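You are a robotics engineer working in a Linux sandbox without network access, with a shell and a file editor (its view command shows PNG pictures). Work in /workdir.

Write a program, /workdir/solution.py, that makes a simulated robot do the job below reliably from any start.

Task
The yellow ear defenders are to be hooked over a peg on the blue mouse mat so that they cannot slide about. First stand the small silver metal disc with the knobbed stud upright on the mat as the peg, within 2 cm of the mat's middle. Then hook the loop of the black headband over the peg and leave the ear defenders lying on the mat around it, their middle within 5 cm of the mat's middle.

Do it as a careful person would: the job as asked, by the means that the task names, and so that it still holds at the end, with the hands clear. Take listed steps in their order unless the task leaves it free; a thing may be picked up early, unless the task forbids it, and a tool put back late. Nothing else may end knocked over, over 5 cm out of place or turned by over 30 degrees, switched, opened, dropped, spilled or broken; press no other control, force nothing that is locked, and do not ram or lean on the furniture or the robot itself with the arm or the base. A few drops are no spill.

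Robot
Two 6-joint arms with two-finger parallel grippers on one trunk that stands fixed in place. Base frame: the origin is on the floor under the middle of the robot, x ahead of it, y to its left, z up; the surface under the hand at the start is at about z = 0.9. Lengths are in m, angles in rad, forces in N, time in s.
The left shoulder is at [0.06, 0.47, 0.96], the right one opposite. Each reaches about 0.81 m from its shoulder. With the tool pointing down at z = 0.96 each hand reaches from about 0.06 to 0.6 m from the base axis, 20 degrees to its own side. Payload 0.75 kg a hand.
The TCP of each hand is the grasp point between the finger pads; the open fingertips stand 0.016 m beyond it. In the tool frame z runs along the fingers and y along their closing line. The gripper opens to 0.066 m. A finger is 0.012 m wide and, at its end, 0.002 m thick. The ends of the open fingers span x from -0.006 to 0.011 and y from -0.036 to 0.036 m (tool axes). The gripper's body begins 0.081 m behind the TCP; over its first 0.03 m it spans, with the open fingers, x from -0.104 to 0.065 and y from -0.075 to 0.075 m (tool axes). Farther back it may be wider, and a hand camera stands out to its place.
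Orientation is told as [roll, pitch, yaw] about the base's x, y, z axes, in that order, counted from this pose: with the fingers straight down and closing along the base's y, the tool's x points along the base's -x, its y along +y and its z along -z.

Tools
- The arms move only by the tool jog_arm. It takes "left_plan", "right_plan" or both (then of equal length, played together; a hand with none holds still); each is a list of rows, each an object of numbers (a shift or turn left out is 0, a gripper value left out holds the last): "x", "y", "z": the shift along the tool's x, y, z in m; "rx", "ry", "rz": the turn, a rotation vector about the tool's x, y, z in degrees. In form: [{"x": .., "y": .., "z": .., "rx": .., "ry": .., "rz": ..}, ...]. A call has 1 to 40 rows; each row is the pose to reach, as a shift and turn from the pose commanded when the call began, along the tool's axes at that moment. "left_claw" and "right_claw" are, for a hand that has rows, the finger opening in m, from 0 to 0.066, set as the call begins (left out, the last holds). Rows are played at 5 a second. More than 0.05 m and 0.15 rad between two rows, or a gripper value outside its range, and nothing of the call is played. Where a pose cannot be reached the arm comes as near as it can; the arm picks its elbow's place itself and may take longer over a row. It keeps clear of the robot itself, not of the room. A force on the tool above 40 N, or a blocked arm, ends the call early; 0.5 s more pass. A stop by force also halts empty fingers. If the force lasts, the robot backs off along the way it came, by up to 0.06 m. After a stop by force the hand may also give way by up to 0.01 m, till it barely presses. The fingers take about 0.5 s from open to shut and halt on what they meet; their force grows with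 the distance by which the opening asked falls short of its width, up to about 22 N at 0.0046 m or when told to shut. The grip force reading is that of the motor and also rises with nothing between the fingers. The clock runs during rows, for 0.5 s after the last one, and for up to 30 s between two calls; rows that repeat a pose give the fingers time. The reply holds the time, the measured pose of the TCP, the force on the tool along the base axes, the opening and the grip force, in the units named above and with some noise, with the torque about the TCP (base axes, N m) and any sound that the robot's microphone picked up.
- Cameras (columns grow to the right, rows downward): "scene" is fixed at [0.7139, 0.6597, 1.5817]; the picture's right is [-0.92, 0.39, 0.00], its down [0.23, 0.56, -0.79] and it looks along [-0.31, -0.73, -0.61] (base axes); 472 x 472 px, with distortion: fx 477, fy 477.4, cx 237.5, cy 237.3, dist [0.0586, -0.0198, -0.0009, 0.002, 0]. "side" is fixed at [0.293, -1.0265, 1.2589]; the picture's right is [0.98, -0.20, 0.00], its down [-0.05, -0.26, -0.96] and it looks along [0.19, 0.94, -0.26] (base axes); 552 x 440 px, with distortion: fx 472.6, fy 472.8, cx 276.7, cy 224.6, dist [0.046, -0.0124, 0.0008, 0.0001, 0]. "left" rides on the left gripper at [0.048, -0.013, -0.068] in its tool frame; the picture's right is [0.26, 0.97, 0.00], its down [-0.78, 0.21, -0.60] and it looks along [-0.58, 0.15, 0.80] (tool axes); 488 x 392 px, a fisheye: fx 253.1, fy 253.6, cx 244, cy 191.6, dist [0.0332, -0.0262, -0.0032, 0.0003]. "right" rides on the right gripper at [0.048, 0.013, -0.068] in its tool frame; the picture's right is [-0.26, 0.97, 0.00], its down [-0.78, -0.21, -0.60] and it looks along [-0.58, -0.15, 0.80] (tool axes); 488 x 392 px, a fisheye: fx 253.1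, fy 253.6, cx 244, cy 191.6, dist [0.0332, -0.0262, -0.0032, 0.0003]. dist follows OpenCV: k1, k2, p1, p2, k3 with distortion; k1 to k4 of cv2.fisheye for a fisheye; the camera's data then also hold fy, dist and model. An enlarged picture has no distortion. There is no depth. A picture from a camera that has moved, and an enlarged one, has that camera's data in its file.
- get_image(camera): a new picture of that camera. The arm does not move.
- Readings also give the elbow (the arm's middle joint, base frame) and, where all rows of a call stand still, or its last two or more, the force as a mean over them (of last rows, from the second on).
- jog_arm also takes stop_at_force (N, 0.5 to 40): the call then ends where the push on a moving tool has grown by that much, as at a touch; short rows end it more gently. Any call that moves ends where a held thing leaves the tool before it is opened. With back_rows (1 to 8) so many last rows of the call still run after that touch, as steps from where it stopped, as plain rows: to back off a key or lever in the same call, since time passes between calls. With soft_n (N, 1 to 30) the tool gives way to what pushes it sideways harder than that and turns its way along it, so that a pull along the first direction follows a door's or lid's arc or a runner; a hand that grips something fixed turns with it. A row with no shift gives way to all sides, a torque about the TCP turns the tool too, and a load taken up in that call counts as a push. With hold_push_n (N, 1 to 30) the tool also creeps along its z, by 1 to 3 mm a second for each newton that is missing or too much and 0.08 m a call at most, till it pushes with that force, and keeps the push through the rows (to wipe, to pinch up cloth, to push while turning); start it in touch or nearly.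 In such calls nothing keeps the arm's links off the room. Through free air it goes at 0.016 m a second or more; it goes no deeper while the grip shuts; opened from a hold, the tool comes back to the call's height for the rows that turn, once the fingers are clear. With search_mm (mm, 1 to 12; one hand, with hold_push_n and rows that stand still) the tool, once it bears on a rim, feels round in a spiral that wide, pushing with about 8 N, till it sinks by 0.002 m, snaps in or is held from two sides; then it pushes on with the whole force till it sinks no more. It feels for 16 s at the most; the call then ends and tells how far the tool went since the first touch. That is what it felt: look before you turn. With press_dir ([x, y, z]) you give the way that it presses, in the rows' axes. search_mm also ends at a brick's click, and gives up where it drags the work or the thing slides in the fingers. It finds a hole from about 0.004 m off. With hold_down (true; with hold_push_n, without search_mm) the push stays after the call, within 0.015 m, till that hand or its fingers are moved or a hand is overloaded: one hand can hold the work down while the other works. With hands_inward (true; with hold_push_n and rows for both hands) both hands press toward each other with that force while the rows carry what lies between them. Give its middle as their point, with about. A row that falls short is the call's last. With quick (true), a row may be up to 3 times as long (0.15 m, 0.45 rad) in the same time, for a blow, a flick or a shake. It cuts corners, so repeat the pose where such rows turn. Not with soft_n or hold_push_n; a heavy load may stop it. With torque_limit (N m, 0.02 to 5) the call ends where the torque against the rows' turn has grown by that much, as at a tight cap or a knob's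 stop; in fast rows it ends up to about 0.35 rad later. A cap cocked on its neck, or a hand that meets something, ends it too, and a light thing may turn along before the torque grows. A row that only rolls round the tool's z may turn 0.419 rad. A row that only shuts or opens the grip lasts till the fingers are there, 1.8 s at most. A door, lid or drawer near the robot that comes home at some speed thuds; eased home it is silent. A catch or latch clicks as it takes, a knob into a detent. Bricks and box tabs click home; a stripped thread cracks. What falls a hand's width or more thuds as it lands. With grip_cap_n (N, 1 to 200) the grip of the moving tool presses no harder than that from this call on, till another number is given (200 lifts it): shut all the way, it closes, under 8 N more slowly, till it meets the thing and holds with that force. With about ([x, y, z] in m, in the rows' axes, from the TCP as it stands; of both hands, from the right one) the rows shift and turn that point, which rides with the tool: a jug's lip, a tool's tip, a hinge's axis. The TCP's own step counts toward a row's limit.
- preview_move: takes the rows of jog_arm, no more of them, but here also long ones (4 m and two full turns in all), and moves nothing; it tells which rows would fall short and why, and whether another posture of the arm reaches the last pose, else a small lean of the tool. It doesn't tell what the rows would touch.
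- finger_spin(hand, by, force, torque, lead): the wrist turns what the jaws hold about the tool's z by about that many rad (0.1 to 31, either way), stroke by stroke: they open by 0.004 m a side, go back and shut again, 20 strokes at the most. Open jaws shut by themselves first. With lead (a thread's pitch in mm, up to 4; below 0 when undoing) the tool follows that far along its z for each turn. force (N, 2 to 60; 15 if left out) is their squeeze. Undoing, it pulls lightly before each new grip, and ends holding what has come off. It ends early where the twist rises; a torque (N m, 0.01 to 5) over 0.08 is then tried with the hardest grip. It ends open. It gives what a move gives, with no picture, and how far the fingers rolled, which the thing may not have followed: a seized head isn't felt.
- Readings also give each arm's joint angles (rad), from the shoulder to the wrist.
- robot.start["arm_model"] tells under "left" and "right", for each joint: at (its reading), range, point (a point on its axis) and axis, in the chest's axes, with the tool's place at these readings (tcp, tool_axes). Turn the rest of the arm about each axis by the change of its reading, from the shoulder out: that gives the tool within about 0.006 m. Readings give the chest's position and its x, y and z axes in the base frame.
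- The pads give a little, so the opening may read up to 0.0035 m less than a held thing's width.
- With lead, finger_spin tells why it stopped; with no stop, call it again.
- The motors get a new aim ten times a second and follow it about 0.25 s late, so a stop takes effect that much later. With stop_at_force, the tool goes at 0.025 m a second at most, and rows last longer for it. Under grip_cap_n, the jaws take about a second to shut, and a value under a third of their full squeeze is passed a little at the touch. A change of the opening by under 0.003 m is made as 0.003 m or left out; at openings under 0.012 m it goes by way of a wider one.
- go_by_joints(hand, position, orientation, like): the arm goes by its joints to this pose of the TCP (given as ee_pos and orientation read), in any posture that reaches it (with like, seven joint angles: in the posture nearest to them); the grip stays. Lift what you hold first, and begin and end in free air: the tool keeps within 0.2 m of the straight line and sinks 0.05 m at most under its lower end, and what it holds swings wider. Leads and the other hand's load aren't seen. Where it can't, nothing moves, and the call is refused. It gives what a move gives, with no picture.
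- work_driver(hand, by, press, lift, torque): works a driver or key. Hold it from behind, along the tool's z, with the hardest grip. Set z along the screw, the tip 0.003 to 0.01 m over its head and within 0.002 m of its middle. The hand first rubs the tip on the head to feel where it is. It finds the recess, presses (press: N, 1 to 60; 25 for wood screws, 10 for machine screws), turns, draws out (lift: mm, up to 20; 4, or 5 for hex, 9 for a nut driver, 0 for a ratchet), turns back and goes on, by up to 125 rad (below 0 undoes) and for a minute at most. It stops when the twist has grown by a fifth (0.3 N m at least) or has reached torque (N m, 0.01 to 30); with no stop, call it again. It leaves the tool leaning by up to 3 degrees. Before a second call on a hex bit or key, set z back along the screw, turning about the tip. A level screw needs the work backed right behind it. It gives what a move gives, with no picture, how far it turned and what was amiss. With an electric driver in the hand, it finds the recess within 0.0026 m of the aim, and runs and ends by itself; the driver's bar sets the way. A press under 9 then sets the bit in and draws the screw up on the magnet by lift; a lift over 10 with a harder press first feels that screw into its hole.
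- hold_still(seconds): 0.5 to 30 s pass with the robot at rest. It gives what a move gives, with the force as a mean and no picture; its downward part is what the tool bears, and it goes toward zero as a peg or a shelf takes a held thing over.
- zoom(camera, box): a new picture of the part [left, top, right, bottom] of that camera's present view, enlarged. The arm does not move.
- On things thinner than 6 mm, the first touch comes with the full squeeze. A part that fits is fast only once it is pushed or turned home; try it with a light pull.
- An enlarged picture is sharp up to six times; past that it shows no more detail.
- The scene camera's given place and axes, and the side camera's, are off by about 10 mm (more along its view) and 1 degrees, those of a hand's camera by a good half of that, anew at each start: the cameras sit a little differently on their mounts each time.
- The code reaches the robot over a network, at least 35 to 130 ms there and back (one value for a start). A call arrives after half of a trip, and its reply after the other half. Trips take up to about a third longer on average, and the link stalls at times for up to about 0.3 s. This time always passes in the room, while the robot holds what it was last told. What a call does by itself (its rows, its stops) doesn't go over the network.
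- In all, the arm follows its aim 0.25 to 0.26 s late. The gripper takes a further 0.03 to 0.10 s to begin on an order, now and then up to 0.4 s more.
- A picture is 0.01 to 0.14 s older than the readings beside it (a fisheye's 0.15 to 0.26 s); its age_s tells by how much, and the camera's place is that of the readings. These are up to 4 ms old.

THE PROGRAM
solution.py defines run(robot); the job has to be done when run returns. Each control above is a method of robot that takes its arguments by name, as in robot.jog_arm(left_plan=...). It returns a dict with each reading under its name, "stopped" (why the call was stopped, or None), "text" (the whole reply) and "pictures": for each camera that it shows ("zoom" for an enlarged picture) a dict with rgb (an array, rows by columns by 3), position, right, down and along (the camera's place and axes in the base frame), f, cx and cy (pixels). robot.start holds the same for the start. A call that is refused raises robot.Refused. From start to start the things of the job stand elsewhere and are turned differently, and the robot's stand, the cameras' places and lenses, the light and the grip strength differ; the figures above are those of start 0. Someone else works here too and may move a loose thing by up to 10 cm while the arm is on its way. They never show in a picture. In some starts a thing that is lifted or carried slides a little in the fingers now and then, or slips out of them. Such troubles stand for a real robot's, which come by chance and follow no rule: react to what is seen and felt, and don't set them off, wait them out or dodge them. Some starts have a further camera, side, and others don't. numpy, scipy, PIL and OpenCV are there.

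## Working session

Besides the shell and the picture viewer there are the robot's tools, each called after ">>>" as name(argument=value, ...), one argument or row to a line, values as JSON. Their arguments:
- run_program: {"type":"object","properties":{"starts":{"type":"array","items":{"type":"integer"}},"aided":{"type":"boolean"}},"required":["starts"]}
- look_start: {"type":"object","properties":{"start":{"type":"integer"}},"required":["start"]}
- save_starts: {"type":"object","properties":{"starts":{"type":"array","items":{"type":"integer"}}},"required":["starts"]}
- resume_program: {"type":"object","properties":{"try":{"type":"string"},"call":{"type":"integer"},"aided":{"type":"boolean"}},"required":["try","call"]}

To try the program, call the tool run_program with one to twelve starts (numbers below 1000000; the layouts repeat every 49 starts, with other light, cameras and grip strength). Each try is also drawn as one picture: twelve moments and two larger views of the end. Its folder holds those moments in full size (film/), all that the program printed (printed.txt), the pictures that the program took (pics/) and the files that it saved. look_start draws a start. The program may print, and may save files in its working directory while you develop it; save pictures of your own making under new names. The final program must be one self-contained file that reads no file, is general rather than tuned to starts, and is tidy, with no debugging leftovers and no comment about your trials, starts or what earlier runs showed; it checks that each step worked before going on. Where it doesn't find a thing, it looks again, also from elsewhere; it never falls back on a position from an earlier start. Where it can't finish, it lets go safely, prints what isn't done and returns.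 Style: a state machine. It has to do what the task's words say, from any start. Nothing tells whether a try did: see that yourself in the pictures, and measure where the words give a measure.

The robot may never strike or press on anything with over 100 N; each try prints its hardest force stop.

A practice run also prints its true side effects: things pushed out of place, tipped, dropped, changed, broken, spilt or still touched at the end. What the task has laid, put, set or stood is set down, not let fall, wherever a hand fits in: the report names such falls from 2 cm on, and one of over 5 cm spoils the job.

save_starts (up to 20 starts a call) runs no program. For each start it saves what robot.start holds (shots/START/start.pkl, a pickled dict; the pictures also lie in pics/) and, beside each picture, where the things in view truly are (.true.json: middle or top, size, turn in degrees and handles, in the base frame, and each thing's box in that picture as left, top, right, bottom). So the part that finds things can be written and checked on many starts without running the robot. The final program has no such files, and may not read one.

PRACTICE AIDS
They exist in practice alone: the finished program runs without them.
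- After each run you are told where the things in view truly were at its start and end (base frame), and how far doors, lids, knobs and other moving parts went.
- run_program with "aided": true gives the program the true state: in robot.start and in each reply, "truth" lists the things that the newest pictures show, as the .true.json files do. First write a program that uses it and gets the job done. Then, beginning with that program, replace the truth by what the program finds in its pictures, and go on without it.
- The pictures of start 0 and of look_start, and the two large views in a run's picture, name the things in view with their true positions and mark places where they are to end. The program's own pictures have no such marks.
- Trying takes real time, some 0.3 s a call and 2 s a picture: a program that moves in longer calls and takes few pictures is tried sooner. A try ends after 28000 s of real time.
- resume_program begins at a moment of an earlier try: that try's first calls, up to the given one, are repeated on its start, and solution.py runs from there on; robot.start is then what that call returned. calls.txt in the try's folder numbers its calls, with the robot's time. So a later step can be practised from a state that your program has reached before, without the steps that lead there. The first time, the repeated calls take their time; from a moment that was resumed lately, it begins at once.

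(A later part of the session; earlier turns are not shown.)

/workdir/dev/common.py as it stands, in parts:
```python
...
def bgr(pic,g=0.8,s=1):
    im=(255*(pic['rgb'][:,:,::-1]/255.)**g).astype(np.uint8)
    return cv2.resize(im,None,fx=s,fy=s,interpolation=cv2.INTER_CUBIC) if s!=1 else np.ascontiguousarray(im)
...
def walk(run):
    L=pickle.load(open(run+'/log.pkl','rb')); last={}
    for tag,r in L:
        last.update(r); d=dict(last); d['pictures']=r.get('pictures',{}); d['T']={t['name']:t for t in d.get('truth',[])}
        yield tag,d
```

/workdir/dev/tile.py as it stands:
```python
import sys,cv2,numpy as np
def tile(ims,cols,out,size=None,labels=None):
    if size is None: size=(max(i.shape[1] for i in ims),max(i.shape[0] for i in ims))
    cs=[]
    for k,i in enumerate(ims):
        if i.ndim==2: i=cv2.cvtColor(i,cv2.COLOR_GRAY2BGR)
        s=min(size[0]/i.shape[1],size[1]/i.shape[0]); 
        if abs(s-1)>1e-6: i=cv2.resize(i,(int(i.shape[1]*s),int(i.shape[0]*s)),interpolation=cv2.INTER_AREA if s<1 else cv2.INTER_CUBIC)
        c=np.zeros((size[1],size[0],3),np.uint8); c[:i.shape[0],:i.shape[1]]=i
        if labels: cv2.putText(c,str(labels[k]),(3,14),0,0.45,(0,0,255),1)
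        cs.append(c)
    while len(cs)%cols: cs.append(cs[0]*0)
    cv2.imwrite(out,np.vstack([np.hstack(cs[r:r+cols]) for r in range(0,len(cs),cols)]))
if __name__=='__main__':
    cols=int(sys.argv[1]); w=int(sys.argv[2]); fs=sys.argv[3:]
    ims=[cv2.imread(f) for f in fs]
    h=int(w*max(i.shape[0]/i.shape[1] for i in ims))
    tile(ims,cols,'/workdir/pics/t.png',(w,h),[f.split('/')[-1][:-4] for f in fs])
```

>>> run_program(
  starts=[0,1,2,5,7,8,11,12,13,14,16,17],
  aided=true,
)

```text
start 0: the program ran to its end; ended at 9 s after 6 calls; force stops 0; side effects: none; picture: runs/008_start0/film.png
truly, at the start (base frame, m): pull-off dolly middle [0.305, -0.026, 0.922], turned -17.0 degrees; mouse mat middle [0.58, -0.269, 0.902], turned -134.0 degrees; ear defenders middle [0.596, 0.154, 0.941], turned 127.0 degrees; analyser bench front third drawer middle [0.419, -0.19, 0.768], slid to 0.0 (shut 0.0, open 0.38); computer mouse middle [0.55, -0.5, 0.919], turned -90.0 degrees
truly, at the end (base frame, m): pull-off dolly middle [0.305, -0.026, 0.922], turned -17.0 degrees; mouse mat middle [0.58, -0.269, 0.902], turned -134.0 degrees; ear defenders middle [0.596, 0.154, 0.941], turned 127.0 degrees; computer mouse middle [0.55, -0.5, 0.919], turned -90.0 degrees; ink pad middle [0.41, 0.7, 0.908], turned -90.0 degrees; gravel cup middle [0.581, 0.37, 0.955], turned 0.0 degrees; analyser bench front second drawer middle [0.419, 0.49, 0.768], slid to 0.0 (shut 0.0, open 0.38)
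truly, parts that move: analyser bench front third drawer slides from 0 (shut) to 380 (open) mm: 0 at the start, 0 to 0 on the way, 0 at the end; analyser bench front second drawer slides from 0 (shut) to 380 (open) mm: 0 at the start, 0 to 0 on the way, 0 at the end

start 1: the program ran to its end; ended at 6 s after 6 calls; force stops 0; side effects: none; picture: runs/008_start1/film.png
truly, at the start (base frame, m): pull-off dolly middle [0.328, -0.172, 0.922], turned 81.0 degrees; mouse mat middle [0.554, -0.231, 0.902], turned 9.0 degrees; ear defenders middle [0.404, 0.044, 0.941], turned 179.0 degrees; gravel cup middle [0.448, 0.32, 0.955], turned 0.0 degrees; ink pad middle [0.46, 0.65, 0.908], turned -90.0 degrees; analyser bench front second drawer middle [0.469, 0.44, 0.768], slid to 0.0 (shut 0.0, open 0.38); computer mouse middle [0.6, -0.55, 0.919], turned -90.0 degrees; analyser bench front third drawer middle [0.469, -0.24, 0.768], slid to 0.0 (shut 0.0, open 0.38); rubber stamp middle [0.42, 0.8, 0.939], turned -90.0 degrees
truly, at the end (base frame, m): pull-off dolly middle [0.328, -0.172, 0.922], turned 81.0 degrees; mouse mat middle [0.554, -0.231, 0.902], turned 9.0 degrees; ear defenders middle [0.404, 0.044, 0.941], turned 179.0 degrees; gravel cup middle [0.448, 0.32, 0.955], turned 0.0 degrees; ink pad middle [0.46, 0.65, 0.908], turned -90.0 degrees; analyser bench front second drawer middle [0.469, 0.44, 0.768], slid to 0.0 (shut 0.0, open 0.38)
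truly, parts that move: analyser bench front second drawer slides from 0 (shut) to 380 (open) mm: 0 at the start, 0 to 0 on the way, 0 at the end; analyser bench front third drawer slides from 0 (shut) to 380 (open) mm: 0 at the start, 0 to 0 on the way, 0 at the end

start 2: the program ran to its end; ended at 9 s after 6 calls; force stops 0; side effects: none; picture: runs/008_start2/film.png
truly, at the start (base frame, m): pull-off dolly middle [0.333, -0.162, 0.922], turned 63.0 degrees; mouse mat middle [0.584, -0.165, 0.902], turned -7.0 degrees; ear defenders middle [0.311, 0.107, 0.941], turned 61.0 degrees; gravel cup middle [0.45, 0.326, 0.955], turned 0.0 degrees; analyser bench front third drawer middle [0.419, -0.29, 0.768], slid to 0.0 (shut 0.0, open 0.38)
truly, at the end (base frame, m): pull-off dolly middle [0.333, -0.162, 0.922], turned 63.0 degrees; mouse mat middle [0.584, -0.165, 0.902], turned -7.0 degrees; ear defenders middle [0.311, 0.107, 0.941], turned 61.0 degrees; gravel cup middle [0.45, 0.326, 0.955], turned 0.0 degrees; ink pad middle [0.41, 0.6, 0.908], turned -90.0 degrees; rubber stamp middle [0.37, 0.75, 0.939], turned -90.0 degrees; computer mouse middle [0.55, -0.6, 0.919], turned -90.0 degrees; analyser bench front second drawer middle [0.419, 0.39, 0.768], slid to 0.0 (shut 0.0, open 0.38)
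truly, parts that move: analyser bench front third drawer slides from 0 (shut) to 380 (open) mm: 0 at the start, 0 to 0 on the way, 0 at the end; analyser bench front second drawer slides from 0 (shut) to 380 (open) mm: 0 at the start, 0 to 0 on the way, 0 at the end

start 5: the program ran to its end; ended at 9 s after 6 calls; force stops 0; side effects: none; picture: runs/008_start5/film.png
truly, at the start (base frame, m): pull-off dolly middle [0.359, 0.022, 0.922], turned 169.0 degrees; mouse mat middle [0.619, -0.153, 0.902], turned -174.0 degrees; ear defenders middle [0.652, 0.259, 0.941], turned 6.0 degrees; analyser bench front third drawer middle [0.419, -0.09, 0.768], slid to 0.0 (shut 0.0, open 0.38)
truly, at the end (base frame, m): pull-off dolly middle [0.359, 0.022, 0.922], turned 169.0 degrees; mouse mat middle [0.619, -0.153, 0.902], turned -174.0 degrees; ear defenders middle [0.652, 0.259, 0.941], turned 6.0 degrees; computer mouse middle [0.55, -0.4, 0.919], turned -90.0 degrees; gravel cup middle [0.608, 0.47, 0.955], turned 0.0 degrees; analyser bench front second drawer middle [0.419, 0.59, 0.768], slid to 0.0 (shut 0.0, open 0.38)
truly, parts that move: analyser bench front third drawer slides from 0 (shut) to 380 (open) mm: 0 at the start, 0 to 0 on the way, 0 at the end; analyser bench front second drawer slides from 0 (shut) to 380 (open) mm: 0 at the start, 0 to 0 on the way, 0 at the end

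start 7: the program ran to its end; ended at 9 s after 6 calls; force stops 0; side effects: none; picture: runs/008_start7/film.png
truly, at the start (base frame, m): pull-off dolly middle [0.408, -0.096, 0.922], turned 42.0 degrees; mouse mat middle [0.503, -0.323, 0.902], turned -170.0 degrees; ear defenders middle [0.42, 0.159, 0.941], turned 177.0 degrees; analyser bench front third drawer middle [0.469, -0.19, 0.768], slid to 0.0 (shut 0.0, open 0.38); gravel cup middle [0.5, 0.336, 0.955], turned 0.0 degrees; computer mouse middle [0.6, -0.5, 0.919], turned -90.0 degrees
truly, at the end (base frame, m): pull-off dolly middle [0.408, -0.096, 0.922], turned 42.0 degrees; mouse mat middle [0.503, -0.323, 0.902], turned -170.0 degrees; ear defenders middle [0.42, 0.159, 0.941], turned 177.0 degrees; gravel cup middle [0.5, 0.336, 0.955], turned 0.0 degrees; ink pad middle [0.46, 0.7, 0.908], turned -90.0 degrees; computer mouse middle [0.6, -0.5, 0.919], turned -90.0 degrees; analyser bench front second drawer middle [0.469, 0.49, 0.768], slid to 0.0 (shut 0.0, open 0.38)
truly, parts that move: analyser bench front third drawer slides from 0 (shut) to 380 (open) mm: 0 at the start, 0 to 0 on the way, 0 at the end; analyser bench front second drawer slides from 0 (shut) to 380 (open) mm: 0 at the start, 0 to 0 on the way, 0 at the end

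start 8: the program ran to its end; ended at 8 s after 6 calls; force stops 0; side effects: none; picture: runs/008_start8/film.png
truly, at the start (base frame, m): pull-off dolly middle [0.461, 0.128, 0.922], turned -132.0 degrees; mouse mat middle [0.633, -0.159, 0.902], turned 54.0 degrees; ear defenders middle [0.679, 0.28, 0.941], turned -16.0 degrees; ink pad middle [0.56, 0.75, 0.908], turned -90.0 degrees; rubber stamp middle [0.52, 0.9, 0.939], turned -90.0 degrees; gravel cup middle [0.6, 0.501, 0.955], turned 0.0 degrees; analyser bench front second drawer middle [0.569, 0.54, 0.768], slid to 0.0 (shut 0.0, open 0.38)
truly, at the end (base frame, m): pull-off dolly middle [0.461, 0.128, 0.922], turned -132.0 degrees; mouse mat middle [0.633, -0.159, 0.902], turned 54.0 degrees; ear defenders middle [0.679, 0.28, 0.941], turned -16.0 degrees; gravel cup middle [0.6, 0.501, 0.955], turned 0.0 degrees
truly, parts that move: analyser bench front second drawer slides from 0 (shut) to 380 (open) mm: 0 at the start, 0 to 0 on the way, 0 at the end

start 11: the program ran to its end; ended at 8 s after 6 calls; force stops 0; side effects: none; picture: runs/008_start11/film.png
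truly, at the start (base frame, m): pull-off dolly middle [0.337, -0.084, 0.922], turned 172.0 degrees; mouse mat middle [0.674, -0.257, 0.902], turned 121.0 degrees; ear defenders middle [0.524, 0.12, 0.941], turned -90.0 degrees; analyser bench front third drawer middle [0.419, -0.29, 0.768], slid to 0.0 (shut 0.0, open 0.38); gravel cup middle [0.557, 0.27, 0.955], turned 0.0 degrees; computer mouse middle [0.55, -0.6, 0.919], turned -90.0 degrees
truly, at the end (base frame, m): pull-off dolly middle [0.337, -0.084, 0.922], turned 172.0 degrees; mouse mat middle [0.674, -0.257, 0.902], turned 121.0 degrees; ear defenders middle [0.524, 0.12, 0.941], turned -90.0 degrees; ink pad middle [0.41, 0.6, 0.908], turned -90.0 degrees; gravel cup middle [0.557, 0.27, 0.955], turned 0.0 degrees; computer mouse middle [0.55, -0.6, 0.919], turned -90.0 degrees; rubber stamp middle [0.37, 0.75, 0.939], turned -90.0 degrees; analyser bench front second drawer middle [0.419, 0.39, 0.768], slid to 0.0 (shut 0.0, open 0.38); analyser bench front third drawer middle [0.419, -0.29, 0.768], slid to 0.0 (shut 0.0, open 0.38)
truly, parts that move: analyser bench front third drawer slides from 0 (shut) to 380 (open) mm: 0 at the start, 0 to 0 on the way, 0 at the end; analyser bench front second drawer slides from 0 (shut) to 380 (open) mm: 0 at the start, 0 to 0 on the way, 0 at the end

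start 12: the program ran to its end; ended at 9 s after 6 calls; force stops 0; side effects: none; picture: runs/008_start12/film.png
truly, at the start (base frame, m): pull-off dolly middle [0.427, 0.116, 0.922], turned -173.0 degrees; mouse mat middle [0.482, -0.118, 0.902], turned 151.0 degrees; ear defenders middle [0.485, 0.289, 0.941], turned 164.0 degrees; gravel cup middle [0.45, 0.461, 0.955], turned 0.0 degrees; analyser bench front third drawer middle [0.419, -0.19, 0.768], slid to 0.0 (shut 0.0, open 0.38)
truly, at the end (base frame, m): pull-off dolly middle [0.427, 0.116, 0.922], turned -173.0 degrees; mouse mat middle [0.482, -0.118, 0.902], turned 151.0 degrees; ear defenders middle [0.485, 0.289, 0.941], turned 164.0 degrees; gravel cup middle [0.45, 0.461, 0.955], turned 0.0 degrees; computer mouse middle [0.55, -0.5, 0.919], turned -90.0 degrees; ink pad middle [0.41, 0.7, 0.908], turned -90.0 degrees; analyser bench front second drawer middle [0.419, 0.49, 0.768], slid to 0.0 (shut 0.0, open 0.38)
truly, parts that move: analyser bench front third drawer slides from 0 (shut) to 380 (open) mm: 0 at the start, 0 to 0 on the way, 0 at the end; analyser bench front second drawer slides from 0 (shut) to 380 (open) mm: 0 at the start, 0 to 0 on the way, 0 at the end

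start 13: the program ran to its end; ended at 7 s after 6 calls; force stops 0; side effects: none; picture: runs/008_start13/film.png
truly, at the start (base frame, m): pull-off dolly middle [0.506, -0.045, 0.922], turned 114.0 degrees; mouse mat middle [0.587, -0.306, 0.902], turned 28.0 degrees; ear defenders middle [0.707, 0.061, 0.941], turned 158.0 degrees; ink pad middle [0.41, 0.65, 0.908], turned -90.0 degrees; gravel cup middle [0.629, 0.32, 0.955], turned 0.0 degrees; analyser bench front second drawer middle [0.419, 0.44, 0.768], slid to 0.0 (shut 0.0, open 0.38); rubber stamp middle [0.37, 0.8, 0.939], turned -90.0 degrees; analyser bench front third drawer middle [0.419, -0.24, 0.768], slid to 0.0 (shut 0.0, open 0.38)
truly, at the end (base frame, m): pull-off dolly middle [0.506, -0.045, 0.922], turned 114.0 degrees; mouse mat middle [0.587, -0.306, 0.902], turned 28.0 degrees; ear defenders middle [0.707, 0.061, 0.941], turned 158.0 degrees; ink pad middle [0.41, 0.65, 0.908], turned -90.0 degrees; computer mouse middle [0.55, -0.55, 0.919], turned -90.0 degrees; analyser bench front second drawer middle [0.419, 0.44, 0.768], slid to 0.0 (shut 0.0, open 0.38); gravel cup middle [0.629, 0.32, 0.955], turned 0.0 degrees; rubber stamp middle [0.37, 0.8, 0.939], turned -90.0 degrees
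truly, parts that move: analyser bench front second drawer slides from 0 (shut) to 380 (open) mm: 0 at the start, 0 to 0 on the way, 0 at the end; analyser bench front third drawer slides from 0 (shut) to 380 (open) mm: 0 at the start, 0 to 0 on the way, 0 at the end

start 14: the program ran to its end; ended at 9 s after 6 calls; force stops 0; side effects: none; picture: runs/008_start14/film.png
truly, at the start (base frame, m): pull-off dolly middle [0.297, 0.083, 0.922], turned -132.0 degrees; mouse mat middle [0.468, 0.004, 0.902], turned -88.0 degrees; ear defenders middle [0.568, 0.298, 0.941], turned -22.0 degrees; computer mouse middle [0.55, -0.2, 0.919], turned -90.0 degrees; analyser bench front third drawer middle [0.419, 0.11, 0.768], slid to 0.0 (shut 0.0, open 0.38); gravel cup middle [0.45, 0.536, 0.955], turned 0.0 degrees
truly, at the end (base frame, m): pull-off dolly middle [0.297, 0.083, 0.922], turned -132.0 degrees; mouse mat middle [0.468, 0.004, 0.902], turned -88.0 degrees; ear defenders middle [0.568, 0.298, 0.941], turned -22.0 degrees; gravel cup middle [0.45, 0.536, 0.955], turned 0.0 degrees; analyser bench front fourth drawer middle [0.419, -0.57, 0.768], slid to 0.0 (shut 0.0, open 0.38); computer mouse middle [0.55, -0.2, 0.919], turned -90.0 degrees
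truly, parts that move: analyser bench front third drawer slides from 0 (shut) to 380 (open) mm: 0 at the start, 0 to 0 on the way, 0 at the end; analyser bench front fourth drawer slides from 0 (shut) to 380 (open) mm: 0 at the start, 0 to 0 on the way, 0 at the end

start 16: the program ran to its end; ended at 7 s after 6 calls; force stops 0; side effects: none; picture: runs/008_start16/film.png
truly, at the start (base frame, m): pull-off dolly middle [0.27, -0.23, 0.922], turned 11.0 degrees; mouse mat middle [0.423, -0.202, 0.902], turned 88.0 degrees; ear defenders middle [0.35, 0.089, 0.941], turned 19.0 degrees; gravel cup middle [0.45, 0.277, 0.955], turned 0.0 degrees; ink pad middle [0.41, 0.7, 0.908], turned -90.0 degrees; computer mouse middle [0.55, -0.5, 0.919], turned -90.0 degrees; analyser bench front third drawer middle [0.419, -0.19, 0.768], slid to 0.0 (shut 0.0, open 0.38); rubber stamp middle [0.37, 0.85, 0.939], turned -90.0 degrees
truly, at the end (base frame, m): pull-off dolly middle [0.27, -0.23, 0.922], turned 11.0 degrees; mouse mat middle [0.423, -0.202, 0.902], turned 88.0 degrees; ear defenders middle [0.35, 0.089, 0.941], turned 19.0 degrees; gravel cup middle [0.45, 0.277, 0.955], turned 0.0 degrees; computer mouse middle [0.55, -0.5, 0.919], turned -90.0 degrees; ink pad middle [0.41, 0.7, 0.908], turned -90.0 degrees; analyser bench front second drawer middle [0.419, 0.49, 0.768], slid to 0.0 (shut 0.0, open 0.38)
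truly, parts that move: analyser bench front third drawer slides from 0 (shut) to 380 (open) mm: 0 at the start, 0 to 0 on the way, 0 at the end; analyser bench front second drawer slides from 0 (shut) to 380 (open) mm: 0 at the start, 0 to 0 on the way, 0 at the end

start 17: the program ran to its end; ended at 9 s after 6 calls; force stops 0; side effects: none; picture: runs/008_start17/film.png
truly, at the start (base frame, m): pull-off dolly middle [0.391, 0.062, 0.922], turned -41.0 degrees; mouse mat middle [0.562, -0.184, 0.902], turned -5.0 degrees; ear defenders middle [0.626, 0.182, 0.941], turned -85.0 degrees; analyser bench front third drawer middle [0.519, -0.09, 0.768], slid to 0.0 (shut 0.0, open 0.38); computer mouse middle [0.65, -0.4, 0.919], turned -90.0 degrees
truly, at the end (base frame, m): pull-off dolly middle [0.391, 0.062, 0.922], turned -41.0 degrees; mouse mat middle [0.562, -0.184, 0.902], turned -5.0 degrees; ear defenders middle [0.626, 0.182, 0.941], turned -85.0 degrees; gravel cup middle [0.55, 0.436, 0.955], turned 0.0 degrees
truly, parts that move: analyser bench front third drawer slides from 0 (shut) to 380 (open) mm: 0 at the start, 0 to 0 on the way, 0 at the end
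```

```bash
cd /workdir && cat >> dev/common.py <<'EOF'
def pics_of(run):
    out=[]; T={}
    for tag,r in walk(run):
        T.update(r['T'])
        if tag[0]=='call' and r['pictures']:
            for c,p in r['pictures'].items(): out.append((tag[2].get('camera'),c,p,r,dict(T)))
    return out
EOF
python3 - <<'EOF'
import sys; sys.path.insert(0,'dev')
from common import *
ims=[];L=[]
for i in (0,1,5,8,12,13,14,17):
    for cam,c,p,r,T in pics_of(f'runs/008_start{i}'):
        if cam!='side': ims.append(bgr(p)); L.append(f'{i} {cam}')
tile(ims,6,'pics/t.png',(330,280),L)
EOF
```

```text
(no output)
```

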